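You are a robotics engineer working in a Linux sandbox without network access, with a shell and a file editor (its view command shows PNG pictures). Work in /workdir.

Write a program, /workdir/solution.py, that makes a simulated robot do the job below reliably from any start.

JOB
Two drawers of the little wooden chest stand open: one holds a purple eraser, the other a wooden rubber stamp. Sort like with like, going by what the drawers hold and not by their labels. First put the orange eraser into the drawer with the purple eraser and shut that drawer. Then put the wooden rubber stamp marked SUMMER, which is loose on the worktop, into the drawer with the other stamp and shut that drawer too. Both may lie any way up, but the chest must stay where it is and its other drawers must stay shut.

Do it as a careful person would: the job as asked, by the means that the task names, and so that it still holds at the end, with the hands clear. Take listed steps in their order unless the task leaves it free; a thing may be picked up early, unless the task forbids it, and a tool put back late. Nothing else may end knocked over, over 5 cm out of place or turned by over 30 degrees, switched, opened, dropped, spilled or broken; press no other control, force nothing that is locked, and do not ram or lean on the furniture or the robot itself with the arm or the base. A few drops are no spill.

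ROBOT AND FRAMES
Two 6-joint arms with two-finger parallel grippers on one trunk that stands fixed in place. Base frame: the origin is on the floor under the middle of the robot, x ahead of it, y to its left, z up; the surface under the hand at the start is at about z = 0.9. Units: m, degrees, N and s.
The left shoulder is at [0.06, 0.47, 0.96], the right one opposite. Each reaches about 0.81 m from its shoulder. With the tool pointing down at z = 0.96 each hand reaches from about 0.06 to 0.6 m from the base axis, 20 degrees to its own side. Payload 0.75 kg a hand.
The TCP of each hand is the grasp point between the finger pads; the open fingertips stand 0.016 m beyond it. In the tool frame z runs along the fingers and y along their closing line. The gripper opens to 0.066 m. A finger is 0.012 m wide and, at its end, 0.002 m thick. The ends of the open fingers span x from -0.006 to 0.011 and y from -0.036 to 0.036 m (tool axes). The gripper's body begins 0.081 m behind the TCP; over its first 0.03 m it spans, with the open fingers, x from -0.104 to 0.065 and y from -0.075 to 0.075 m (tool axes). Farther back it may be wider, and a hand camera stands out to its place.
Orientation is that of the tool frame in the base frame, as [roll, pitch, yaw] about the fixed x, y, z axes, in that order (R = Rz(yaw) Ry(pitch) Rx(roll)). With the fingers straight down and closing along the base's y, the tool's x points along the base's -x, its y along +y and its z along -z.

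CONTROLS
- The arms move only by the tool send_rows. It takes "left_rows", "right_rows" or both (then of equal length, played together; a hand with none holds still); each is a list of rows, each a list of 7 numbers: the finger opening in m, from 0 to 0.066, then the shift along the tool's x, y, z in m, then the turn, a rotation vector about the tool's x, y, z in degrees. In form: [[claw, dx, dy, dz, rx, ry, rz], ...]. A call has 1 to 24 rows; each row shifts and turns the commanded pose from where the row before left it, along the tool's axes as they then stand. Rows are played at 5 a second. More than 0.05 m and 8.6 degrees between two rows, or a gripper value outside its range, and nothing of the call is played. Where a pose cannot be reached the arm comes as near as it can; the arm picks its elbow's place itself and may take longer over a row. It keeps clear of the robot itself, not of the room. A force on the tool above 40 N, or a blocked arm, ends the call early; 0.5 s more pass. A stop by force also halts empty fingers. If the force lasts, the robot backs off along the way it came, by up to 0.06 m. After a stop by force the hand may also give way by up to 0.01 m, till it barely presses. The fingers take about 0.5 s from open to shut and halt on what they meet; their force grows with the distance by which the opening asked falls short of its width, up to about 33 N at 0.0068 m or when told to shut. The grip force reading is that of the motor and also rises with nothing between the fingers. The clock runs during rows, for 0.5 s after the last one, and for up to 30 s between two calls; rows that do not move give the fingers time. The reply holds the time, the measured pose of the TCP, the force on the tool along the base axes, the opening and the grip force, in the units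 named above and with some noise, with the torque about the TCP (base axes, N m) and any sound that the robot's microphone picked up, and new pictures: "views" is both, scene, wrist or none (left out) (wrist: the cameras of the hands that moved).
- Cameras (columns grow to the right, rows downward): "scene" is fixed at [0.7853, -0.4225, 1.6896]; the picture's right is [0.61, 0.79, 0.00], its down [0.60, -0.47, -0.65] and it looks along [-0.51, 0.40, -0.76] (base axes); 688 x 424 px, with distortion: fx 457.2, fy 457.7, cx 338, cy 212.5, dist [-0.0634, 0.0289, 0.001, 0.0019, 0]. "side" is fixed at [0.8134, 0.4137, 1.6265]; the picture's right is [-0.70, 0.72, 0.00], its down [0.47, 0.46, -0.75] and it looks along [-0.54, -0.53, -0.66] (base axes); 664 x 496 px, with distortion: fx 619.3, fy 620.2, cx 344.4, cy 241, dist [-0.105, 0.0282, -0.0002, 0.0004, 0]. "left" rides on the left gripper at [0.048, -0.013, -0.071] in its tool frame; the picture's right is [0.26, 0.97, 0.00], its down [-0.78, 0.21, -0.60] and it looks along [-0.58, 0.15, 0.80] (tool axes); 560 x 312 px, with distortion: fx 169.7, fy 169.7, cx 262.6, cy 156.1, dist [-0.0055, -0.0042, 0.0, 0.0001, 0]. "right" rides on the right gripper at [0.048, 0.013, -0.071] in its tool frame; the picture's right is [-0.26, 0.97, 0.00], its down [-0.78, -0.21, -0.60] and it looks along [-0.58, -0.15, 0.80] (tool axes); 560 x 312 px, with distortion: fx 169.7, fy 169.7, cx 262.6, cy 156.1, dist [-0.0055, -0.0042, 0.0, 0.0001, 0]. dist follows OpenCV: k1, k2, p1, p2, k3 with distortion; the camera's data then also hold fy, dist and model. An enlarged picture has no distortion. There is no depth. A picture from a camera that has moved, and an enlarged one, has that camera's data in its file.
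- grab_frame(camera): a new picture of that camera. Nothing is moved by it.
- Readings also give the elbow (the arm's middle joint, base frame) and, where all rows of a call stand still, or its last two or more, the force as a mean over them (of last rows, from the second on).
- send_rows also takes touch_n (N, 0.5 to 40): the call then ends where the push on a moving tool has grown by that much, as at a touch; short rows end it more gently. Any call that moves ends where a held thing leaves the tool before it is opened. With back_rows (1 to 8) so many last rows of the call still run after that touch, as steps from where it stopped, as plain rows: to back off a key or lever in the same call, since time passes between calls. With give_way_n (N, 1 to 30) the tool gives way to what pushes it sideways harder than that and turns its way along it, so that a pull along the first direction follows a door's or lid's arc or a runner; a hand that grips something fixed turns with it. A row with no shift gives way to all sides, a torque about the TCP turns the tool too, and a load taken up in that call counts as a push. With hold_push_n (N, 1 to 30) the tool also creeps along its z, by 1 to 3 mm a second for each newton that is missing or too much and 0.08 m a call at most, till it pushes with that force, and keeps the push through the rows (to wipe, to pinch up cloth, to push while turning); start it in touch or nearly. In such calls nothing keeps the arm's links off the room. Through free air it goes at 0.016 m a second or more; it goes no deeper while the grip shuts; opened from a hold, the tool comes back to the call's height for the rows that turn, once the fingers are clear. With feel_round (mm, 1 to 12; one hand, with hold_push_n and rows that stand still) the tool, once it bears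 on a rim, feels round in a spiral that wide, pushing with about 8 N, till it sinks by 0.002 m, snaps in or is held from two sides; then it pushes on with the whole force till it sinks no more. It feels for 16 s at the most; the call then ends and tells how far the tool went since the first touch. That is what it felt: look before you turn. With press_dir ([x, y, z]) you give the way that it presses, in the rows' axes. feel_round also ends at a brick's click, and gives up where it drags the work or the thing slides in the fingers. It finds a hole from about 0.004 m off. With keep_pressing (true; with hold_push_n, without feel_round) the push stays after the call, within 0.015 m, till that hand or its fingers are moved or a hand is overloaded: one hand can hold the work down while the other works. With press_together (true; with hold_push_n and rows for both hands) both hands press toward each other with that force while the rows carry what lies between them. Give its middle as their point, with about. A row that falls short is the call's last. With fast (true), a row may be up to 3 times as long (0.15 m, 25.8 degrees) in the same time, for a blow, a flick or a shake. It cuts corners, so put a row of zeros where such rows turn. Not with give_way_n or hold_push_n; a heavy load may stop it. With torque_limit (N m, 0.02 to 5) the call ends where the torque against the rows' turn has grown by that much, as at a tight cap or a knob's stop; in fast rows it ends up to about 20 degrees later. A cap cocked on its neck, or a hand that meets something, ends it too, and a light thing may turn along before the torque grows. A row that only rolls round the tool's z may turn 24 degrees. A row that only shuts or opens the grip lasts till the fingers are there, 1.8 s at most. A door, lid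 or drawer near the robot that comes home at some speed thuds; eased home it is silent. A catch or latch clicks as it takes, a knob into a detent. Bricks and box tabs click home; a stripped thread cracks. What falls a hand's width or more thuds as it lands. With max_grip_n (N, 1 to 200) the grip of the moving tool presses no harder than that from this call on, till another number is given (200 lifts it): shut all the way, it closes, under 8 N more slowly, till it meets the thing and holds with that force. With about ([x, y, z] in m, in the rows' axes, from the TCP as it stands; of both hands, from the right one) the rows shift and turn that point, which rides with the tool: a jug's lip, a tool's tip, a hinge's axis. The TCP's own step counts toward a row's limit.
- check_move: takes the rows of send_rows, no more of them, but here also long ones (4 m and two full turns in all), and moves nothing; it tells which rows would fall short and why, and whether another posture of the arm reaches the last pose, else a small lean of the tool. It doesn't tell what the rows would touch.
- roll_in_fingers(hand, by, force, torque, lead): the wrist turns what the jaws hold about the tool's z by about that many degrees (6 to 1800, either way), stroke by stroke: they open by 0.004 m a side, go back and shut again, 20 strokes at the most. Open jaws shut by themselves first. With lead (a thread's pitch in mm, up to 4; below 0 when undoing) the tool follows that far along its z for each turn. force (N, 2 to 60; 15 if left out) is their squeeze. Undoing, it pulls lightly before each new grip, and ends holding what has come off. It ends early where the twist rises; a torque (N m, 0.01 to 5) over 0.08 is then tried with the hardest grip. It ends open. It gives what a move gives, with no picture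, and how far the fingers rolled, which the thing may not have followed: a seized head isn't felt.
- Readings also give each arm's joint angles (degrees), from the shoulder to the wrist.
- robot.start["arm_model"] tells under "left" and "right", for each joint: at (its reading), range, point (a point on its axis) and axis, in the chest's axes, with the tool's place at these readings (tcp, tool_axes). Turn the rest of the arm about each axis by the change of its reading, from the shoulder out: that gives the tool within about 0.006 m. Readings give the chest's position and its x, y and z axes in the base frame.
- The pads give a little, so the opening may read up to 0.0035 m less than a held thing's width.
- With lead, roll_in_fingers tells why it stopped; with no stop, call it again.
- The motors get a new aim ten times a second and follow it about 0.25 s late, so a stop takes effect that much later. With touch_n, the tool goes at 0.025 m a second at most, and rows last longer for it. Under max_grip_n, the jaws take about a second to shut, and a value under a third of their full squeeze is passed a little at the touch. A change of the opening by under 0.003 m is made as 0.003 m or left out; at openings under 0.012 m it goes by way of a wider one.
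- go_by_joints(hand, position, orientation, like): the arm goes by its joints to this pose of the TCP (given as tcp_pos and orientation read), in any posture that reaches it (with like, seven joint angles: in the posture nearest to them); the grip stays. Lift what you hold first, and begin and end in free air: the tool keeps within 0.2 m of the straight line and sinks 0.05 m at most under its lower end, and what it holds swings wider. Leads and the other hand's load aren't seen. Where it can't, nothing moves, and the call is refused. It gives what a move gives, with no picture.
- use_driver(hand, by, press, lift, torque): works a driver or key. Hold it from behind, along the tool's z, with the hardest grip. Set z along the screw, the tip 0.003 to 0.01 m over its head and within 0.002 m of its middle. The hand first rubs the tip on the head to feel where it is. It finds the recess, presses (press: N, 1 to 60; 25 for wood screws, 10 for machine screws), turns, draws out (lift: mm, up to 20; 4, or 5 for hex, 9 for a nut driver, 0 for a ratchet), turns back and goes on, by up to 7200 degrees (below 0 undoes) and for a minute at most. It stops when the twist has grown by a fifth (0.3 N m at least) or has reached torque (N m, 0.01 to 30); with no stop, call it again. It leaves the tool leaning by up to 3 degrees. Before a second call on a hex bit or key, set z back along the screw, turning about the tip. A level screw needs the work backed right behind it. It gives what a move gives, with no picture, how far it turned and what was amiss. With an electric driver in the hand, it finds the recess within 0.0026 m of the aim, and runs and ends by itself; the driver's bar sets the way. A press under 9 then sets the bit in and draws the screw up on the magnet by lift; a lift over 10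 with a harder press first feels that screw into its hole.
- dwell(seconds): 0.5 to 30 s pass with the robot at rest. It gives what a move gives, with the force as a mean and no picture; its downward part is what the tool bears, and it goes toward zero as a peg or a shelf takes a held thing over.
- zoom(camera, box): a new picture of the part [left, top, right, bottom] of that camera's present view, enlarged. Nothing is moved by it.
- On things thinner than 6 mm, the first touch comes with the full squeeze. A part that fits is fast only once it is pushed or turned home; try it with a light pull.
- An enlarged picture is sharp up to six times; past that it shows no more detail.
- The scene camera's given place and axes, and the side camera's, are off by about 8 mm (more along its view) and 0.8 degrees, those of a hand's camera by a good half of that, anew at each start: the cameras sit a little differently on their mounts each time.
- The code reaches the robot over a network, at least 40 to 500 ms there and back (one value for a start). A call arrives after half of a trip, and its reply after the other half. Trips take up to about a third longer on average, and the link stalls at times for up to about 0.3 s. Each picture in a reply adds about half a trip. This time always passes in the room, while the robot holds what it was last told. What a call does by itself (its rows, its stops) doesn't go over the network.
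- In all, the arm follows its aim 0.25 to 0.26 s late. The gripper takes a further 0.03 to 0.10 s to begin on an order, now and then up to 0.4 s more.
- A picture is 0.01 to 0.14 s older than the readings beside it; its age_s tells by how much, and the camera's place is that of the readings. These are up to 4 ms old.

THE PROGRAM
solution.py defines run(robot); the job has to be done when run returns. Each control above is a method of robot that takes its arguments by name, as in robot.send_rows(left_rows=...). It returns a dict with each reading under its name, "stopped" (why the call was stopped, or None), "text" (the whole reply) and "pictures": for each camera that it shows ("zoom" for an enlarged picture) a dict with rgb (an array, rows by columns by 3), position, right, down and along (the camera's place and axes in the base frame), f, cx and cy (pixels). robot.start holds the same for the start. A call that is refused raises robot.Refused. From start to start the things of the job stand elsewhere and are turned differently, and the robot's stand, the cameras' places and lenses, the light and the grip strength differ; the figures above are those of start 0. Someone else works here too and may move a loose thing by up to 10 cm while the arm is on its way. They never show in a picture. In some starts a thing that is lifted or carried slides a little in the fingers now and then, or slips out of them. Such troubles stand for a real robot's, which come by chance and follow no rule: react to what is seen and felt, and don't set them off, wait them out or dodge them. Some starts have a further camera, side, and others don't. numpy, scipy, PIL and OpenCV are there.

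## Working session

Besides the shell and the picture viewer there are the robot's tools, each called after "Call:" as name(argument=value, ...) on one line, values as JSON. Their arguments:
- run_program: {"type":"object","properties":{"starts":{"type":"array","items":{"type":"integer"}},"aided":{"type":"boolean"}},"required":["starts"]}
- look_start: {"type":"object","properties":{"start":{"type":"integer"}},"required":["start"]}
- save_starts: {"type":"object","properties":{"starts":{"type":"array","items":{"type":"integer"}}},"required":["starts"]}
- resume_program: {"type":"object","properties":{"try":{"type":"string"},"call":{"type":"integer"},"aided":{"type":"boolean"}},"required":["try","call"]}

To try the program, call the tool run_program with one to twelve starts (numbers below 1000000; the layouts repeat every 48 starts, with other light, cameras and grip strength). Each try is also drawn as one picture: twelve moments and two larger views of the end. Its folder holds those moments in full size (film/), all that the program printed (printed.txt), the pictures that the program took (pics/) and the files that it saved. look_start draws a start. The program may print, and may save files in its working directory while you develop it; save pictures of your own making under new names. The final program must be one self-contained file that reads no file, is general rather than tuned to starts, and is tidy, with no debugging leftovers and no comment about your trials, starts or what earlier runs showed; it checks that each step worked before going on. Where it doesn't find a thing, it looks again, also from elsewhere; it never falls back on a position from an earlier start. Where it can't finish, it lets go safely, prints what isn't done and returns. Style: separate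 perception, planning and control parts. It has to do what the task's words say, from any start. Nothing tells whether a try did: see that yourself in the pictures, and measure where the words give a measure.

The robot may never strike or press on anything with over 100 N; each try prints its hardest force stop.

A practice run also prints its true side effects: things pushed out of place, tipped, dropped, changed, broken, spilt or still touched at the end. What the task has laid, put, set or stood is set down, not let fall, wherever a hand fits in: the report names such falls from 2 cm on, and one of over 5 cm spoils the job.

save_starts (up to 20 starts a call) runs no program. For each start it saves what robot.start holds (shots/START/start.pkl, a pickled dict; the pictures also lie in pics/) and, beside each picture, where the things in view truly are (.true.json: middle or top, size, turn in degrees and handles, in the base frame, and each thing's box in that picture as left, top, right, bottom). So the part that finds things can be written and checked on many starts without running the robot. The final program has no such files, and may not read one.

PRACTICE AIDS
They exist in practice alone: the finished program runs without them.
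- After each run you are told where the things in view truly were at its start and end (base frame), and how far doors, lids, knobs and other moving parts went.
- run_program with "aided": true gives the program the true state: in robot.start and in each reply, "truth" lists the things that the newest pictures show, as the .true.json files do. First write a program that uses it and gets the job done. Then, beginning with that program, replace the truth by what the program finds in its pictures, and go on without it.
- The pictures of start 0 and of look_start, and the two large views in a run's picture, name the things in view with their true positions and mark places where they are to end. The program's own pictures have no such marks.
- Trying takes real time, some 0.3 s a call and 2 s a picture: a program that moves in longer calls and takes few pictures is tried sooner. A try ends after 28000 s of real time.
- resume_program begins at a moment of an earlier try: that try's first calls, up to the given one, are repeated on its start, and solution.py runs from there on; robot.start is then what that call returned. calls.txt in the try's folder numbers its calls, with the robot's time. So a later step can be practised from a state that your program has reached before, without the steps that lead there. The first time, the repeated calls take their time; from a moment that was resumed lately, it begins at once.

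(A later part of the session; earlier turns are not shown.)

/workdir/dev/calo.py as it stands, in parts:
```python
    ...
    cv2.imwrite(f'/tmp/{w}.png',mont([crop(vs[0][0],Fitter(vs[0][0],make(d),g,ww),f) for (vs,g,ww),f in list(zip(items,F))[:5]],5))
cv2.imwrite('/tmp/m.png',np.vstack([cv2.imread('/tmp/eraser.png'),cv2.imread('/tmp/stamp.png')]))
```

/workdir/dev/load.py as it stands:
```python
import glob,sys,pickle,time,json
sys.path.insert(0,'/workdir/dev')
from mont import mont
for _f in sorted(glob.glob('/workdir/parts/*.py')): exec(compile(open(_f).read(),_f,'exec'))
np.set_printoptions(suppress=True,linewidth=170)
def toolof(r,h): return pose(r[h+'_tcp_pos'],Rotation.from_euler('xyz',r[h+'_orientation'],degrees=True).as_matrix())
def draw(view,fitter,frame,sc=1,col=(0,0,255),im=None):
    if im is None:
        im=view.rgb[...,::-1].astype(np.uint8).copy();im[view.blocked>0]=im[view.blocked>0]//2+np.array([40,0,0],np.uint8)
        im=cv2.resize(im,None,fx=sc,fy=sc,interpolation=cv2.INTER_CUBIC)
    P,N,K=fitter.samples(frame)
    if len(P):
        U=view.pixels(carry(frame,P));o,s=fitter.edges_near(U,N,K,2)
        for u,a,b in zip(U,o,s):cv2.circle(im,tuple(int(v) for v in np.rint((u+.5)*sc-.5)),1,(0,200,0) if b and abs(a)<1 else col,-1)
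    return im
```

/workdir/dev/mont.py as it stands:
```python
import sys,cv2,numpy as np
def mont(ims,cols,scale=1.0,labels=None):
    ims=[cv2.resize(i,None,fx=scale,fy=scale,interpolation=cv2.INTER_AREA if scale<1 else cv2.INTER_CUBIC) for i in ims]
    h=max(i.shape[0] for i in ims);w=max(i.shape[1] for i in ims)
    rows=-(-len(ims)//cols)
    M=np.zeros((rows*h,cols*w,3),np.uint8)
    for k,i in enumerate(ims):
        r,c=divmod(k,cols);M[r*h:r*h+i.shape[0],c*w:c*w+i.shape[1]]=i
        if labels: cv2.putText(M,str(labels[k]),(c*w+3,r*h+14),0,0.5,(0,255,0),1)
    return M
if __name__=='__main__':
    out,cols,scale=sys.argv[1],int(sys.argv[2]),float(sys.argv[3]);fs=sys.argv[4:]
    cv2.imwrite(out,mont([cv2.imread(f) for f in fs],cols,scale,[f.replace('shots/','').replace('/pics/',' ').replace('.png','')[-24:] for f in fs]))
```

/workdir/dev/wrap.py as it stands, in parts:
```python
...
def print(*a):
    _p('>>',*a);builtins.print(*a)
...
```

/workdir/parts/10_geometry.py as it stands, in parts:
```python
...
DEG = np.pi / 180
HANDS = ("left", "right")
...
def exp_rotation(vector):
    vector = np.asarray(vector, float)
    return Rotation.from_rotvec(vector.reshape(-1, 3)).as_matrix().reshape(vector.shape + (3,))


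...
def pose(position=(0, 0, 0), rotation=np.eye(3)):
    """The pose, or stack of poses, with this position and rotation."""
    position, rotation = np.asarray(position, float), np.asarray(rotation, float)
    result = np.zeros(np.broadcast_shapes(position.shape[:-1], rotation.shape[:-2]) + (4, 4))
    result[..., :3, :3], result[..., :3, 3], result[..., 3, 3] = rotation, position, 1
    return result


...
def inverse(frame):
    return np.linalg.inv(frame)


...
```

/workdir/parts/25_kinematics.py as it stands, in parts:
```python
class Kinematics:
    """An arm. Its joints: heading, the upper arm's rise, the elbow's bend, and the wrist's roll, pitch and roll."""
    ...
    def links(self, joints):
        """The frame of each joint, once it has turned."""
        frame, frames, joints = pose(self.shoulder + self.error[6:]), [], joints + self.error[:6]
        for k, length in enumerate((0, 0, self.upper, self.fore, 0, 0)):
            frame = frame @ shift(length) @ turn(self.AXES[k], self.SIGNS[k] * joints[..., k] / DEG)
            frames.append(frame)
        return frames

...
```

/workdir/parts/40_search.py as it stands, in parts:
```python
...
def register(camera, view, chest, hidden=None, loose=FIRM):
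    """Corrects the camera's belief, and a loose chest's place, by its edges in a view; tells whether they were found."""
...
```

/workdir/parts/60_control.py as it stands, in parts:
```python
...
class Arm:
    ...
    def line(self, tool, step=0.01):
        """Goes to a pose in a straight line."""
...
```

```bash
cd /workdir
sed -n '/pick orange/,/Done: put the orange/p' runs/017_start56/log.txt | cut -c1-170 | head -24; grep -E "colour|fit_thing (scene|side)" runs/017_start{49,51,53,67,62,56,52,65}/log.txt | cut -d/ -f2- | sed 's/.log.txt//; s/017_start//; s/corr.*->//' | awk '/colour/{print p " | " $0} {p=$0}' | sed 's/  */ /g' | cut -c1-200 | awk 'NR<=44'
```

```text
[20] pick orange eraser right  [-24.7  15.2]
  [22] fit_thing right f10 sh 0.85 n 150 su 0.4 corr [-0.6 -0.5 -3.5] 1.0 -> [ 498.3 -107.7  905.9] rpy[ 0.  0. 99.] ERR [-1.9 -0.5 -0.1] yaw-2 T(0)
    [23] line e[-1.  -0.3 -6.5] F[4. 2. 6.] w40.0 b46
    [24] line e[-0.3 -0.8 -7.5] F[11.  8.  1.] w40.0 b46
    [25] line e[-0.6 -1.1 -8.2] F[ 6.  3. -1.] w40.0 b46
    [26] line e[ 0.7  0.6 -6.4] F[-0.  1. -6.] w40.0 b46
    [27] line e[0.8 0.9 0.6] F[ 1.  1. -5.] w40.0 b45
  [28] fit_thing right f11 sh 0.78 n 138 su 1.1 corr [ 0.8  0.3 -0. ] 0.7 -> [ 498.  -107.8  905.9] rpy[ 0.  0. 99.] ERR [-2.1 -0.6 -0.1] yaw-3 T(0)
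    [29] line e[ 0.4  0.2 -3.1] F[3. 1. 6.] w40.0 b48
    [30] line e[-0.   0.2 -3.9] F[ 7.  4. -3.] w40.0 b49
    [31] line e[-0.1  0.1 -3.6] F[ 8.  6. -3.] w40.0 b49
    [32] line e[ 0.  -0.4 -2.4] F[-1. -1. -9.] w40.0 b49
    [34] line e[ 0.1 -1.3 -1.8] F[ 1.  1. -8.] w20.9 b49
    [35] line e[1.  0.2 0.6] F[ 5.  4. -6.] w20.9 b44
[35] put_in purple eraser
  [36] find_held right f12 sh 0.70 n 91 su 0.8 -> [15.8  0.2  8.7] rpy[-179.  -24.  179.] ERR [-2.  -0.8 -1. ] yaw-2 T(0)
  plan_release 4.1 [-35.8 -78.7  39.9  -8.1  -2.9   5.1]
  [38] register right f13 sh 0.88 n 142 su 0.9 corr [ 1.8 -0.4  1.7] 2.6 -> True
    [39] line e[-1.2 -0.  -1.3] F[-20. -20. -11.] w20.9 b28
  [40] find_held right f14 sh 0.73 n 96 su 0.4 -> [15.8  0.2  8.9] rpy[-179.  -24.  180.] ERR [-0.8 -0.7 -0.5] yaw-0 T(9)
  [41] register right f15 sh 0.86 n 255 su 0.5 corr [0.8 0.4 1. ] 0.1 -> True
    [42] line e[ 0.4  0.6 -1.9] F[ 3.  3. -5.] w20.9 b31
  [43] find_held right f16 sh 0.70 n 91 su 0.3 -> [15.8  0.2  8.8] rpy[-180.  -24.  180.] ERR [ 0.6 -0.2  1. ] yaw-0 T(9)
  [44] register right f17 sh 0.87 n 227 su 0.4 corr [-0.5  0.1  0.1] 0.1 -> True
 | 49: colour False shown 1.00 fill 0.99 ring 0.00
49: [23] fit_thing side f11 sh 0.81 n 143 su 1.9 [ 446.7 -161.6 905.7] rpy[ -0. 0. -20.] ERR [ 0.5 -1. -0.3] yaw-0 T(0) | 49: colour True shown 1.00 fill 0.69 ring 0.00
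49: colour True shown 1.00 fill 0.69 ring 0.00 | 49: colour True shown 1.00 fill 0.78 ring 0.22
49: colour True shown 1.00 fill 0.78 ring 0.22 | 49: colour False shown 1.00 fill 0.72 ring 0.31
49: colour False shown 1.00 fill 0.72 ring 0.31 | 49: colour True shown 1.00 fill 0.87 ring 0.36
49: colour True shown 1.00 fill 0.87 ring 0.36 | 49: colour True shown 1.00 fill 0.91 ring 0.36
49: colour True shown 1.00 fill 0.91 ring 0.36 | 49: colour True shown 1.00 fill 0.92 ring 0.22
49: colour True shown 1.00 fill 0.92 ring 0.22 | 51: colour False shown 1.00 fill 0.36 ring 0.01
51: [20] fit_thing scene f9 sh 0.65 n 103 su 1.6 [ 463.6 -116.2 906.2] rpy[ 0. 0. 130.] ERR [0.2 0.2 0.2] yaw0 T(0) | 51: colour True shown 1.00 fill 0.92 ring 0.00
51: colour True shown 1.00 fill 0.92 ring 0.00 | 51: colour True shown 0.97 fill 0.84 ring 0.17
51: colour True shown 0.97 fill 0.84 ring 0.17 | 51: colour False shown 1.00 fill 0.88 ring 0.46
51: [144] fit_thing scene f53 sh 0.66 n 115 su 3.3 [465.8 292.1 915.1] rpy[ -0. 0. -14.] ERR [2. 1. 2.1] yaw-0 T(0) | 51: colour True shown 1.00 fill 0.88 ring 0.00
51: colour True shown 1.00 fill 0.88 ring 0.00 | 51: colour True shown 1.00 fill 0.99 ring 0.25
51: [179] fit_thing scene f66 sh 0.67 n 116 su 2.7 [448.7 285.6 915. ] rpy[ 0. -0. 169.] ERR [2.9 1.5 2. ] yaw-1 T(0) | 51: colour True shown 1.00 fill 0.86 ring 0.01
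51: colour True shown 1.00 fill 0.86 ring 0.01 | 53: colour True shown 1.00 fill 0.96 ring 0.00
53: [79] fit_thing scene f32 sh 0.58 n 42 su 1.1 [544.7 195.1 913. ] rpy[-180. -0. -0.] ERR [ 79.6 167.5 0. ] yaw13 T(0) | 53: colour True shown 1.00 fill 0.83 ring 0.26
53: colour True shown 1.00 fill 0.83 ring 0.26 | 53: colour False shown 1.00 fill 0.76 ring 0.28
53: colour False shown 1.00 fill 0.76 ring 0.28 | 53: colour False shown 1.00 fill 0.31 ring 0.38
53: [103] fit_thing scene f39 sh 0.57 n 41 su 0.8 [546.3 195.3 913.1] rpy[-180. -0. -0.] ERR [ 81.2 167.7 0.1] yaw13 T(0) | 53: colour True shown 1.00 fill 0.83 ring 0.26
53: colour True shown 1.00 fill 0.83 ring 0.26 | 53: colour False shown 1.00 fill 0.76 ring 0.52
53: [126] fit_thing scene f48 sh 0.59 n 42 su 0.9 [545.8 218.6 913. ] rpy[-180. -0. -1.] ERR [ 80.8 191. 0. ] yaw12 T(0) | 53: colour True shown 1.00 fill 0.82 ring 0.27
53: colour True shown 1.00 fill 0.82 ring 0.27 | 53: colour False shown 1.00 fill 0.56 ring 0.14
53: colour False shown 1.00 fill 0.56 ring 0.14 | 53: colour False shown 1.00 fill 0.30 ring 0.09
53: [146] fit_thing scene f55 sh 0.57 n 41 su 0.9 [545.7 218.7 913. ] rpy[-180. -0. -1.] ERR [ 80.7 191. -0. ] yaw12 T(0) | 53: colour True shown 1.00 fill 0.82 ring 0.26
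53: colour True shown 1.00 fill 0.82 ring 0.26 | 53: colour False shown 1.00 fill 0.58 ring 0.41
53: [170] fit_thing scene f64 sh 0.58 n 41 su 0.9 [545.9 218.6 913.1] rpy[-180. -0. -1.] ERR [ 80.9 191. 0.1] yaw12 T(0) | 53: colour True shown 1.00 fill 0.82 ring 0.26
53: colour True shown 1.00 fill 0.82 ring 0.26 | 53: colour False shown 1.00 fill 0.65 ring 0.26
53: [192] fit_thing scene f73 sh 0.59 n 43 su 0.9 [545.7 218.6 913. ] rpy[-180. -0. -1.] ERR [ 80.7 191. 0. ] yaw12 T(0) | 53: colour True shown 1.00 fill 0.82 ring 0.26
53: colour True shown 1.00 fill 0.82 ring 0.26 | 53: colour True shown 1.00 fill 0.73 ring 0.20
53: colour True shown 1.00 fill 0.73 ring 0.20 | 53: colour True shown 1.00 fill 0.87 ring 0.32
53: [250] fit_thing side f96 sh 0.61 n 106 su 2.9 [467. 28.9 914.5] rpy[ 0. -1. 166.] ERR [1.5 1.5 1.5] yaw-1 T(0) | 53: colour True shown 1.00 fill 0.81 ring 0.00
53: colour True shown 1.00 fill 0.81 ring 0.00 | 67: colour False shown 1.00 fill 0.84 ring 0.00
67: [20] fit_thing scene f9 sh 0.78 n 123 su 2.2 [ 399.9 -292.6 905.8] rpy[ 0. -0. 145.] ERR [ 0.3 -0.7 -0.2] yaw1 T(0) | 67: colour True shown 1.00 fill 0.74 ring 0.00
67: [114] fit_thing scene f49 sh 0.61 n 97 su 1.4 [480.4 -68.6 913.6] rpy[ 0. 0. 78.] ERR [-0.3 1.5 0.6] yaw-1 T(0) | 67: colour True shown 0.94 fill 0.85 ring 0.00
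67: colour True shown 0.94 fill 0.85 ring 0.00 | 67: colour False shown 0.52 fill 0.99 ring 0.04
67: [139] fit_thing scene f57 sh 0.55 n 33 su 2.2 [540.8 173. 913.7] rpy[90. -0. 88.] ERR [ 83.9 245.3 0.7] yaw6 T(0) | 67: colour False shown 1.00 fill 0.85 ring 0.39
67: [140] fit_thing scene f58 sh 0.48 n 35 su 1.2 [ 189.4 -364. 913.1] rpy[-180. 0. 178.] ERR [-285.7 -279.4 0.1] yaw-84 T(0) | 67: colour False shown 1.00 fill 0.95 ring 0.63
67: [144] fit_thing side f61 sh 0.48 n 35 su 2.1 [549.5 161.3 912.8] rpy[180. -0. 89.] ERR [ 92.2 233.2 -0.2] yaw7 T(0) | 67: colour True shown 1.00 fill 0.87 ring 0.29
62: [19] fit_thing scene f8 sh 0.72 n 114 su 1.1 [ 459.1 -149. 905.7] rpy[ -0. 0. -24.] ERR [-0.2 -0.6 -0.3] yaw-0 T(0) | 62: colour True shown 1.00 fill 0.93 ring 0.00
62: colour True shown 1.00 fill 0.93 ring 0.00 | 62: colour False shown 0.98 fill 0.83 ring 0.00
62: [56] fit_thing scene f18 sh 0.84 n 133 su 2.0 [288.2 208.4 905.3] rpy[ 0. -0. 69.] ERR [-1.4 0. -0.7] yaw0 T(0) | 62: colour True shown 1.00 fill 0.68 ring 0.00
62: colour True shown 1.00 fill 0.68 ring 0.00 | 62: colour False shown 1.00 fill 0.79 ring 0.00
62: [119] fit_thing scene f46 sh 0.58 n 115 su 4.2 [436. 269.8 912.9] rpy[ 0. 0. 99.] ERR [-0.7 -1.3 -0.1] yaw1 T(0) | 62: colour True shown 1.00 fill 0.70 ring 0.15
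62: colour True shown 1.00 fill 0.70 ring 0.15 | 56: colour False shown 1.00 fill 0.86 ring 0.00
```

View /workdir/runs/017_start56/film.png

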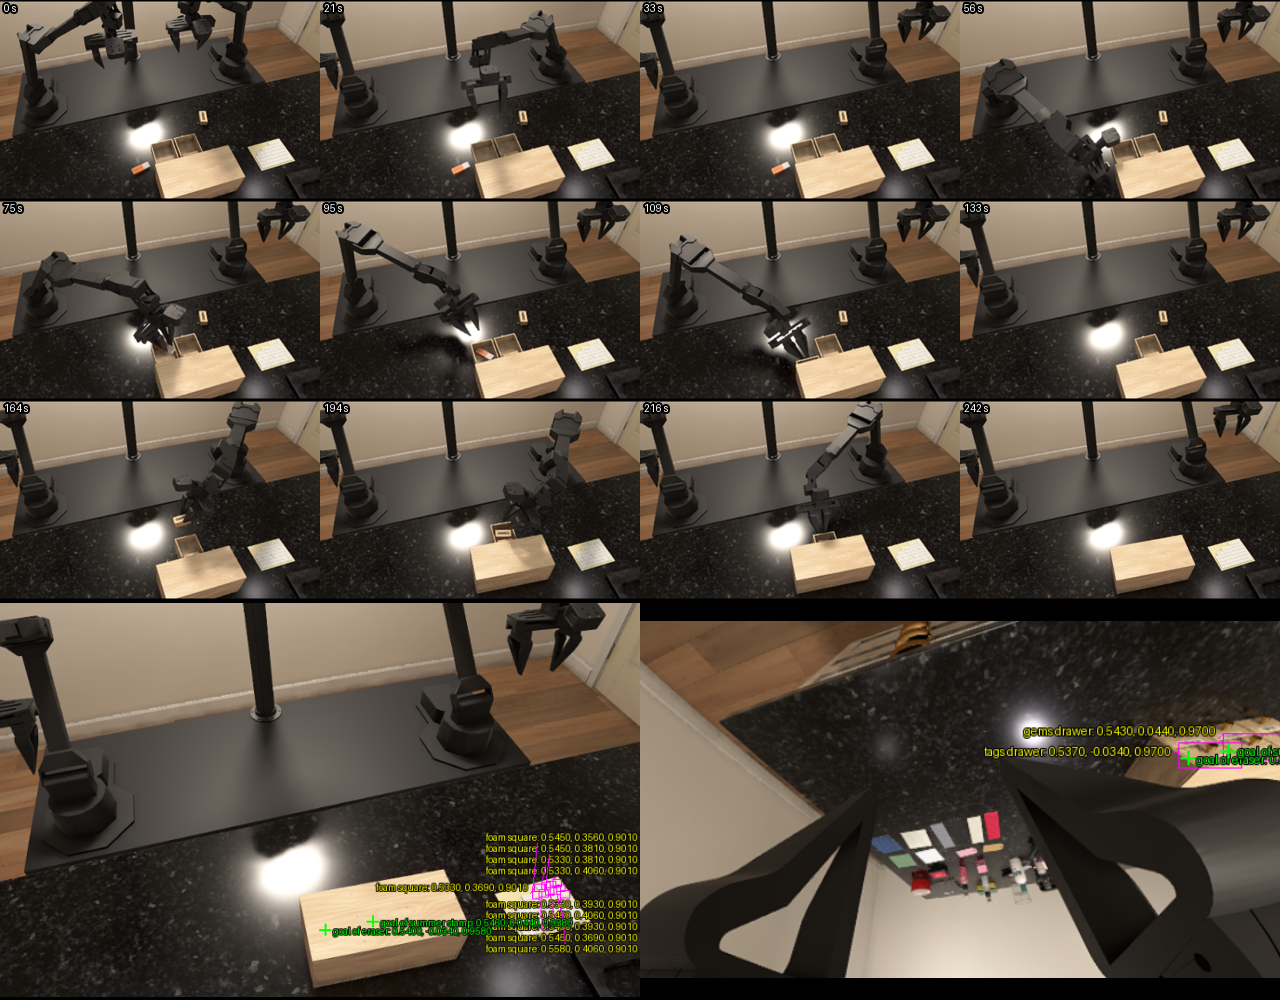

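```bash
cd /workdir && sed -n '/put_in other/,/Done: put the SUM/p' runs/017_start56/log.txt | cut -c1-170 | head -30; echo; sed -n '/put_in purple/,/Done: put the or/p' runs/017_start51/log.txt | grep -vE 'register|plan_stow' | cut -c1-150 | head -48
```

```text
[93] put_in other stamp
  [94] find_held left f37 sh 0.62 n 82 su 0.9 -> [ 3.6 -0.1 17.2] rpy[180.  37.  -1.] ERR [-1.3  0.5  1.5] yaw0 T(0)
  plan_release 1.6 [-42.5   0.4 -96.8   2.7   5.3  11.8]
  [97] register left f38 sh 0.78 n 207 su 0.2 corr [ 0.3  0.1 -1. ] 0.4 -> True
    [98] line e[ 0.3  1.3 -2.9] F[-29.  18. -12.] w26.8 b24
  [99] find_held left f39 sh 0.73 n 94 su 0.9 -> [ 6.  -0.3 20.7] rpy[-180.   41.   -0.] ERR [-1.   1.7  1.3] yaw-0 T(9)
>> Trying again: the SUMMER stamp slid in the fingers.
    [100] line e[  5.    3.1 -10.7] F[ 23. -15.   4.] w26.8 b56
[101] put_in other stamp
  [102] find_held left f40 sh 0.72 n 92 su 0.1 -> [ 5.9 -0.3 20.9] rpy[-180.   41.   -0.] ERR [-53.8   9.3   1.1] yaw-5 T(10)
  plan_release 3.5 [-43.6   0.1 -90.4   2.1  -3.   12.5]
  [104] register left f41 sh 0.76 n 151 su 5.1 corr [54.4 -2.9 -0.1] 4.7 -> True
    [105] line e[ 0.4 -0.2 -0.1] F[-23.  13. -10.] w26.8 b43
  [106] find_held left f42 sh 0.73 n 94 su 1.2 -> [ 5.9 -0.3 20.8] rpy[-180.   41.   -0.] ERR [-2.9  5.5 -3.5] yaw-1 T(3)
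  [107] register left f43 sh 0.84 n 101 su 2.4 corr [ 3.3 -3.2  4.6] 0.4 -> True
    [108] line e[-1.  -1.6 -2.9] F[ 25. -15.   6.] w26.8 b48
  [109] find_held left f44 sh 0.76 n 98 su 1.3 -> [ 5.9 -0.3 20.9] rpy[-180.   41.   -0.] ERR [0.6 3.1 0.4] yaw-1 T(3)
  [110] register left f45 sh 0.80 n 117 su 0.9 corr [-0.6 -0.2  0.1] 0.1 -> True
    [111] line e[ 2.2  0.6 -0.2] F[ 2. -2. -7.] w26.8 b48
    [112] line e[-0.3 -1.  -0. ] F[ 25. -14.   6.] w26.8 b48
    [113] line e[-0.8  1.2  1.8] F[ 22. -16.   5.] w26.8 b52
  [114] register left f46 sh 0.81 n 125 su 0.4 corr [-0.1 -0.1 -0. ] 0.1 -> True
    [115] line e[ 0.5  0.7 -0.7] F[1. 0. 6.] w26.8 b52
    [116] line e[ 0.5  0.9 -0.9] F[ 4. -2.  6.] w26.8 b55
  [117] register left f47 sh 0.69 n 118 su 0.4 corr [ 0.2 -0.1  0. ] 0.1 -> True
[117] let_go 0.0320
    [119] line e[ 0.8  0.7 -0.7] F[-1.  0. -9.] w31.8 b47
[119] lies_in_drawer SUMMER stamp other stamp
  [121] register left f48 sh 0.79 n 233 su 3.2 corr [ 2.5  2.  -3.6] 3.9 -> True
  [121] fit_thing left f49 sh 0.92 n 129 su 1.7 corr [0. 0. 0.] 0.0 -> [505.3  55.4 972.4] rpy[-0. -0. 80.] ERR [-0.6  1.5  1.4] yaw-0 T(0)

[32] put_in purple eraser
  [33] find_held right f12 sh 0.70 n 97 su 2.5 -> [23.9 -0.1  6. ] rpy[-178.  -27.  179.] ERR [-3.9  2.8 -2.2] yaw-2 T(0)
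  plan_release 2.7 [-36.4 -78.3  39.5 -21.8 -95.5   5. ]
    [37] line e[  0.3   1.4 -12.6] F[-19. -22.  -7.] w20.9 b12
  [38] find_held right f14 sh 0.60 n 88 su 1.4 -> [24.6  0.3  7.9] rpy[-180.  -24.  180.] ERR [2.3 1.9 1.4] yaw1 T(25)
>> Trying again: the orange eraser slid in the fingers.
    [39] line e[ 1.3 -0.4  1.8] F[16. 23.  5.] w20.9 b48
[40] put_in purple eraser
  [41] find_held right f15 sh 0.63 n 91 su 1.8 -> [24.6  0.2  7.8] rpy[ 178.  -24. -179.] ERR [-0.2 -0.2  0.1] yaw-0 T(26)
  plan_release -3.4 [-36.  -82.2  30.3 -22.   12.3  11.3]
[41] set_down 
  plan_staging -0.0 [356.4  87.5 906. ] rpy[ 0.  0. 58.]
  [43] find_held right f16 sh 0.63 n 90 su 2.1 -> [24.6  0.5  7.1] rpy[ 178.  -24. -179.] ERR [1.  1.6 2.6] yaw0 T(1)
    [45] line e[-1.  -0.2  0.4] F[-14. -24.  -0.] w20.9 b28
[45] let_go 0.0400
    [47] line e[-0.7 -0.5  1. ] F[15. 28.  3.] w39.9 b33
>> Trying again: the orange eraser sat badly in the hand.
[48] plan_pick -> left  [-28.6  20.4] None
[48] pick orange eraser left  [-28.6  20.4]
  [52] fit_thing left f18 sh 0.80 n 141 su 0.7 corr [ 1.6  3.2 -1.3] 1.2 -> [356.2  89.4 906.9] rpy[ 0. -0. 59.] ERR [1.8 3.3 0.9] yaw1 T(0)
    [53] line e[ -0.3   2.  -14.7] F[ 11. -21.   1.] w39.9 b52
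    [54] line e[-0.8  0.2 -8.6] F[ 6. -9. -5.] w39.9 b52
    [55] line e[ 1.   1.1 -5.9] F[-0. -1. -8.] w39.9 b52
    [56] line e[-0.5 -1.9  0.6] F[ 12. -20.   1.] w39.9 b52
  [57] fit_thing left f19 sh 0.75 n 132 su 0.5 corr [-0.6  0.5  1. ] 0.4 -> [356.4  89.1 906.9] rpy[ 0. -0. 59.] ERR [2.  3.  0.9] yaw1 T(0)
    [58] line e[1.8 0.3 0.7] F[ 10. -19.   0.] w39.9 b57
    [59] line e[ 1.7 -0.1 -1.1] F[-9. 18. -3.] w39.9 b57
    [60] line e[-0.9 -0.3 -1.6] F[  9. -16.  -3.] w39.9 b57
    [62] line e[ 0.3 -1.   1.4] F[ 1.  0. -9.] w20.9 b55
    [63] line e[-0.2  0.3 -3.4] F[-10.  21.  -5.] w20.9 b44
[63] put_in purple eraser
  [64] find_held left f20 sh 0.76 n 99 su 1.3 -> [20.1 -0.4  6.9] rpy[-180.  -26.  179.] ERR [ 1.5  3.3 -0.4] yaw0 T(2)
  plan_release 3.1 [-36.  -79.3 -37.8 -16.9   2.8   7. ]
    [67] line e[-0.1  1.7 -5.2] F[-22.  22. -10.] w20.9 b23
  [68] find_held left f22 sh 0.79 n 104 su 0.9 -> [20.6 -0.3  8.4] rpy[-180.  -23.  180.] ERR [-1.4 -0.8  1. ] yaw-0 T(20)
>> Trying again: the orange eraser slid in the fingers.
    [69] line e[ 0.1  0.7 -0.4] F[ 16. -20.   5.] w20.9 b51
[70] put_in purple eraser
  [71] find_held left f23 sh 0.81 n 106 su 0.1 -> [20.5 -0.3  8.4] rpy[-180.  -23.  179.] ERR [-1.4  0.2  1.1] yaw-0 T(20)
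  plan_release 3.6 [-36.  -79.9 -36.2 -21.4   2.9   4.5]
    [74] line e[-0.1  0.2 -2.2] F[-23.  21.  -9.] w20.9 b24
  [75] find_held left f25 sh 0.77 n 101 su 1.5 -> [20.6 -0.3  8.4] rpy[-180.  -23.  180.] ERR [-1.1 -0.6  1.6] yaw-0 T(21)
    [77] line e[-0.4  0.8 -3.6] F[ 25. -25.   7.] w20.9 b30
  [78] find_held left f27 sh 0.77 n 103 su 0.1 -> [20.6 -0.3  8.3] rpy[-180.  -23.  180.] ERR [ 0.5 -0.1  0.8] yaw1 T(22)
    [80] line e[ 0.3 -0.2  0.6] F[-21.  18.  -7.] w20.9 b30
    [81] line e[ 0.6  0.7 -3.3] F[ 23. -22.   5.] w20.9 b35
    [83] line e[1.6 0.2 6.2] F[-4.  4. -7.] w20.9 b34
    [84] line e[0.5 0.1 0.5] F[ 23. -22.   5.] w20.9 b35
```

```bash
cd /workdir
cat > dev/lagdata.py <<'E'
# extracts per send_rows call: aims per row, measured joints before/after -> /tmp/lag.pkl
exec(open('/workdir/dev/load.py').read())
out=[]
for d in sorted(sum((glob.glob(f'/workdir/runs/{p}_*') for p in sys.argv[1:]),[])):
    st,log=pickle.load(open(d+'/rec.pkl','rb'))
    for h in HANDS:
        K=Kinematics(st,h);cmd=None;q=K.inverse(toolof(st,h));calls=[]
        for i,(n,k,r) in enumerate(log):
            if isinstance(r,str):continue
            if n=='go_by_joints' and k['hand']==h:
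                cmd=pose(k['position'],Rotation.from_euler('xyz',k['orientation'],degrees=True).as_matrix());q=K.inverse(toolof(r,h))
            if n=='send_rows' and h+'_rows' in k and cmd is not None:
                P=[cmd]
                for row in k[h+'_rows']:P.append(P[-1]@pose(row[1:4],exp_rotation(np.array(row[4:])*DEG)))
                cmd=P[-1];q1=K.inverse(toolof(r,h))
                if r['stopped']:cmd=toolof(r,h)
                else:calls.append(dict(n=i+1,aims=K.inverse(np.array(P)),q0=q,q1=q1,F=r[h+'_force'],w=r[h+'_grip_width']))
                q=q1
        out.append((d.split('/')[-1],h,calls))
pickle.dump(out,open('/tmp/lag.pkl','wb'))
E
python dev/lagdata.py 016 017 && python - <<'E'
import pickle,numpy as np,matplotlib
matplotlib.use('Agg');import matplotlib.pyplot as plt
D=pickle.load(open('/tmp/lag.pkl','rb'));R=57.3
D=[d for d in D if len(d[2])>30 and d[0][-2:] in('51','56','62','65','49')][:8]
fig,ax=plt.subplots(3,len(D),figsize=(2.3*len(D),8),sharey='row',sharex='row')
for c,(n,h,calls) in enumerate(D):
  for r,j in enumerate((1,2,4)):
    for k in calls:
        a=k['aims'];q=k['q1']
        if 0.012<k['w']<.0135:continue
        d=a[-1,j]-a[max(len(a)-4,0),j];mv=(q-k['q0'])[j]
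        if abs(d)*R<.3 or abs(mv)*R<.3:continue
        p=q[1]-q[2];x={1:.306*np.cos(q[1])+.2*np.cos(p),2:np.cos(p),4:np.sin(q[4]-p)}[j]
        if j==1:x=np.cos(q[1])
        ax[r,c].scatter(x,(q-a[-1])[j]*R,c=min(abs(d)*R,6)*np.sign(d),cmap='coolwarm',vmin=-6,vmax=6,s=14,edgecolors='k',linewidths=.3)
    ax[r,c].grid(True)
  ax[0,c].set_title(n[-7:]+h,fontsize=9)
ax[0,0].set_ylim(-3,2);ax[1,0].set_ylim(-2,2);ax[2,0].set_ylim(-1.5,1.5)
plt.tight_layout();plt.savefig('/tmp/m.png',dpi=90)
E
```

```text
Traceback (most recent call last):
  File "<stdin>", line 1, in <module>
ModuleNotFoundError: No module named 'matplotlib'
```

View /tmp/m.png

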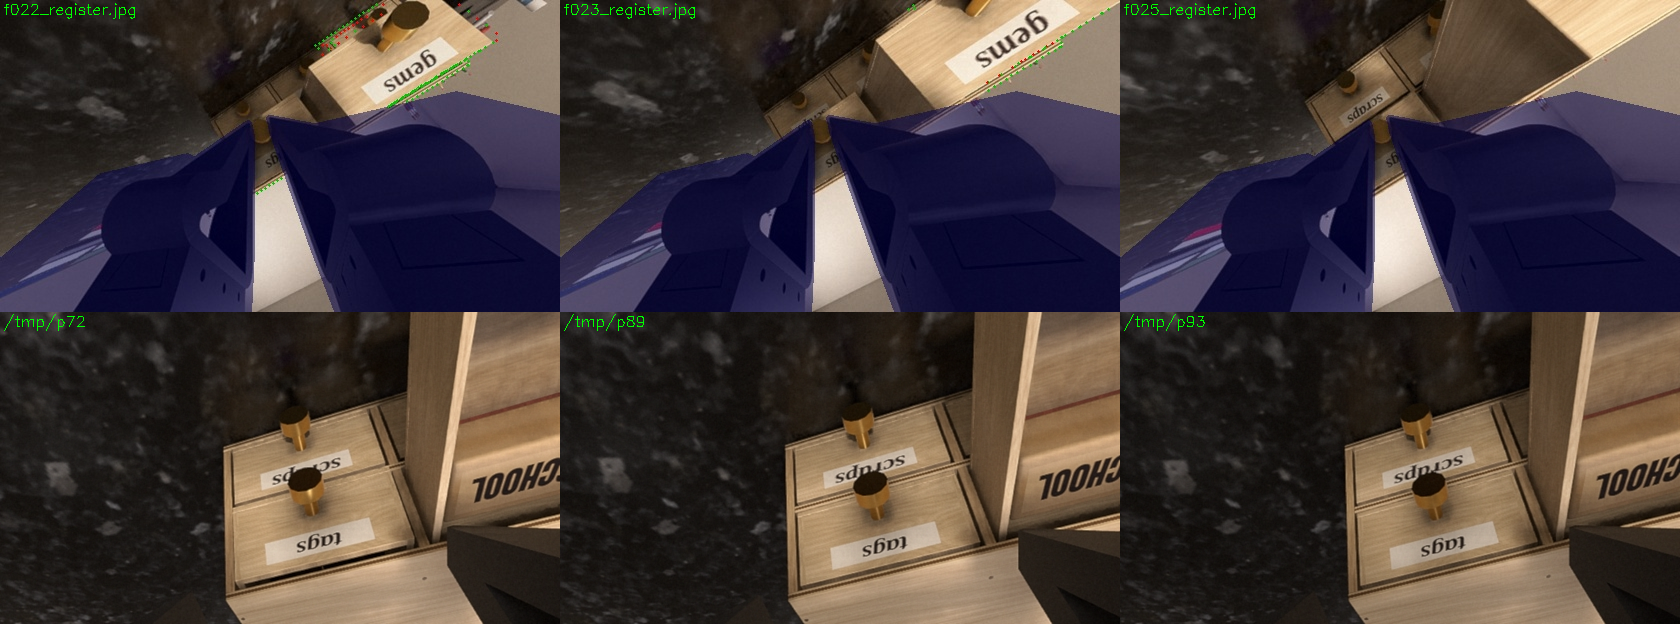

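```bash
cd /workdir && cat > dev/plot.py <<'E'
import cv2,numpy as np
def panel(pts,xl,yl,title,w=260,h=260):
    im=np.full((h,w,3),255,np.uint8);X=lambda x:int((x-xl[0])/(xl[1]-xl[0])*w);Y=lambda y:int(h-(y-yl[0])/(yl[1]-yl[0])*h)
    for y in np.arange(np.ceil(yl[0]),yl[1]):cv2.line(im,(0,Y(y)),(w,Y(y)),(120,120,120) if y==0 else (215,215,215))
    for x,y,c in pts:cv2.circle(im,(X(x),Y(y)),3,c,-1)
    cv2.putText(im,title,(3,12),0,.4,(0,0,0));cv2.rectangle(im,(0,0),(w,h),(0,0,0));return im
E
python - <<'E'
import pickle,sys;sys.path.insert(0,'dev')
from plot import *
D=pickle.load(open('/tmp/lag.pkl','rb'));R=57.3
D=[d for d in D if len(d[2])>30 and d[0][-2:] in('51','56','62','65')][:6];cols=[]
for n,h,calls in D:
  col=[]
  for r,j in enumerate((1,2,0)):
    P=[]
    for k in calls:
        a=k['aims'];q=k['q1']
        if 0.012<k['w']<.0135:continue
        d=(a[-1,j]-a[max(len(a)-4,0),j])*R;mv=(q-k['q0'])[j]*R
        if abs(d)<.3 or abs(mv)<.3:continue
        p=q[1]-q[2];x=np.cos(q[1]) if j!=2 else np.cos(p)
        big=abs(d)>3;P.append((x,(q-a[-1])[j]*R,((0,0,220) if big else (0,170,255)) if d>0 else ((220,0,0) if big else (200,200,0))))
    col.append(panel(P,(0,1.02),(-3,2) if j==1 else (-1.5,1.5),f'{n[-7:]} {h} j{j}'))
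  cols.append(np.vstack(col))
cv2.imwrite('/tmp/m.png',np.hstack(cols))
E
```

```text
(no output)
```

View /tmp/m.png

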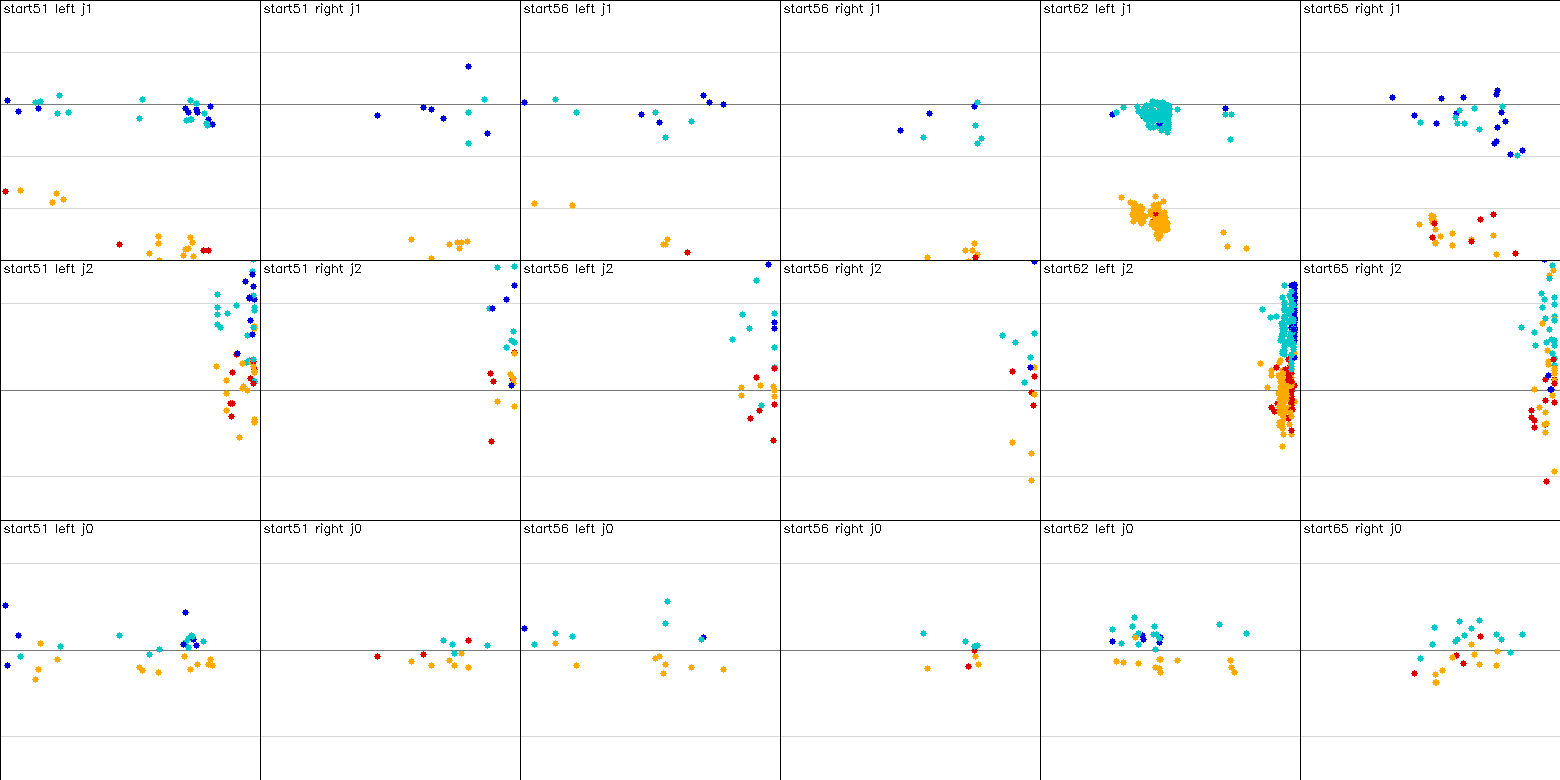

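```bash
cd /workdir && python dev/lagdata.py 015 016 017 && cat > /tmp/fit.py <<'E'
exec(open('/workdir/dev/load.py').read())
D=pickle.load(open('/tmp/lag.pkl','rb'));R=180/np.pi
st=pickle.load(open('shots/0/start.pkl','rb'));K=Kinematics(st,'left')
def feats(q):
    L=K.links(q);T=L[-1]@K.end;rad=np.array([np.cos(q[0]),np.sin(q[0]),0])
    return np.cos(q[1]),np.cos(q[1]-q[2]),T[:3,2]@rad,T[:3,0]@rad
rows={j:[] for j in range(6)}
for i,(n,h,calls) in enumerate(D):
    cnt=0
    for k in calls[:110]:
        a=k['aims'];q=k['q1']
        if 0.012<k['w']<.0135 or np.abs(q-a[-1]).max()*R>4:continue
        f=feats(q);nz=np.flatnonzero(np.abs(np.diff(a,axis=0)).max(1)>1e-5)
        if not len(nz):continue
        last=(a[nz[-1]+1]-a[nz[-1]])*R
        for j in range(6):
            d=(a[-1,j]-a[max(len(a)-4,0),j])*R;mv=(q-k['q0'])[j]*R
            if abs(d)<.3 or abs(mv)<.3 or d*last[j]<=0:continue
            rows[j].append([i,np.sign(d),(q-a[-1])[j]*R,*f,*last,len(nz)])
for j in range(6):
    A=np.array(rows[j])
    for s in(1,-1):
        B=A[A[:,1]==s];y=B[:,2];ids=np.unique(B[:,0])
        for nm,X in(('const',np.ones((len(B),1))),('post',np.c_[np.ones(len(B)),B[:,3:7]]),('post+v',np.c_[np.ones(len(B)),B[:,3:7],np.clip(B[:,7:10],-3,3)])):
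            if j>2 and nm=='post+v':X=np.c_[np.ones(len(B)),B[:,3:7],np.clip(B[:,7+j],-3,3)]
            w=np.linalg.lstsq(X,y,rcond=None)[0];r=y-X@w;m={i:r[B[:,0]==i].mean() for i in ids};r2=r-np.array([m[i] for i in B[:,0]])
            if j<3 or nm!='post':print(j,s,len(B),nm,w.round(2),f'sd {r.std():.2f} within {r2.std():.2f}')
E
python /tmp/fit.py
```

```text
0 1 240 const [-0.21] sd 0.20 within 0.19
0 1 240 post [-0.17  0.18 -0.13  0.06 -0.  ] sd 0.19 within 0.18
0 1 240 post+v [-0.18  0.13 -0.08  0.04 -0.02 -0.02 -0.02  0.01] sd 0.19 within 0.18
0 -1 242 const [0.2] sd 0.30 within 0.27
0 -1 242 post [ 0.1  -0.04  0.15 -0.08  0.  ] sd 0.30 within 0.26
0 -1 242 post+v [ 0.16  0.12  0.01 -0.14 -0.02 -0.03  0.    0.04] sd 0.30 within 0.26
1 1 329 const [-1.95] sd 0.78 within 0.74
1 1 329 post [-0.82 -1.56 -0.59 -0.39  0.07] sd 0.31 within 0.27
1 1 329 post+v [-0.96 -1.56 -0.48 -0.34  0.07  0.01  0.02 -0.02] sd 0.30 within 0.26
1 -1 328 const [-0.13] sd 0.52 within 0.40
1 -1 328 post [ 0.37  0.07 -0.44 -0.3   0.08] sd 0.51 within 0.40
1 -1 328 post+v [ 0.16  0.18 -0.25 -0.24  0.06  0.01  0.02  0.04] sd 0.51 within 0.40
2 1 368 const [-0.01] sd 0.36 within 0.34
2 1 368 post [-0.52  0.05  0.49 -0.05 -0.08] sd 0.36 within 0.34
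2 1 368 post+v [-0.54  0.01  0.54 -0.03 -0.1   0.02 -0.03  0.01] sd 0.36 within 0.33
2 -1 376 const [0.84] sd 0.49 within 0.44
2 -1 376 post [-0.29 -0.04  1.14  0.15 -0.08] sd 0.48 within 0.44
2 -1 376 post+v [ 0.06 -0.17  0.69  0.14 -0.04  0.01 -0.03 -0.1 ] sd 0.47 within 0.42
3 1 203 const [-0.16] sd 0.30 within 0.27
3 1 203 post+v [-0.47 -0.02  0.33  0.18  0.02 -0.05] sd 0.29 within 0.26
3 -1 203 const [0.23] sd 0.33 within 0.32
3 -1 203 post+v [-0.15  0.01  0.27  0.16  0.04 -0.07] sd 0.32 within 0.31
4 1 366 const [-0.23] sd 0.31 within 0.29
4 1 366 post+v [-0.43  0.01  0.27  0.04 -0.05 -0.07] sd 0.31 within 0.29
4 -1 357 const [0.27] sd 0.31 within 0.28
4 -1 357 post+v [-0.46 -0.13  0.74  0.16 -0.01 -0.01] sd 0.30 within 0.27
5 1 247 const [-0.21] sd 0.32 within 0.30
5 1 247 post+v [ 0.63  0.14 -0.86 -0.09 -0.07 -0.06] sd 0.30 within 0.29
5 -1 262 const [0.17] sd 0.34 within 0.32
5 -1 262 post+v [-0.01 -0.04  0.09  0.11  0.01 -0.05] sd 0.33 within 0.31
```

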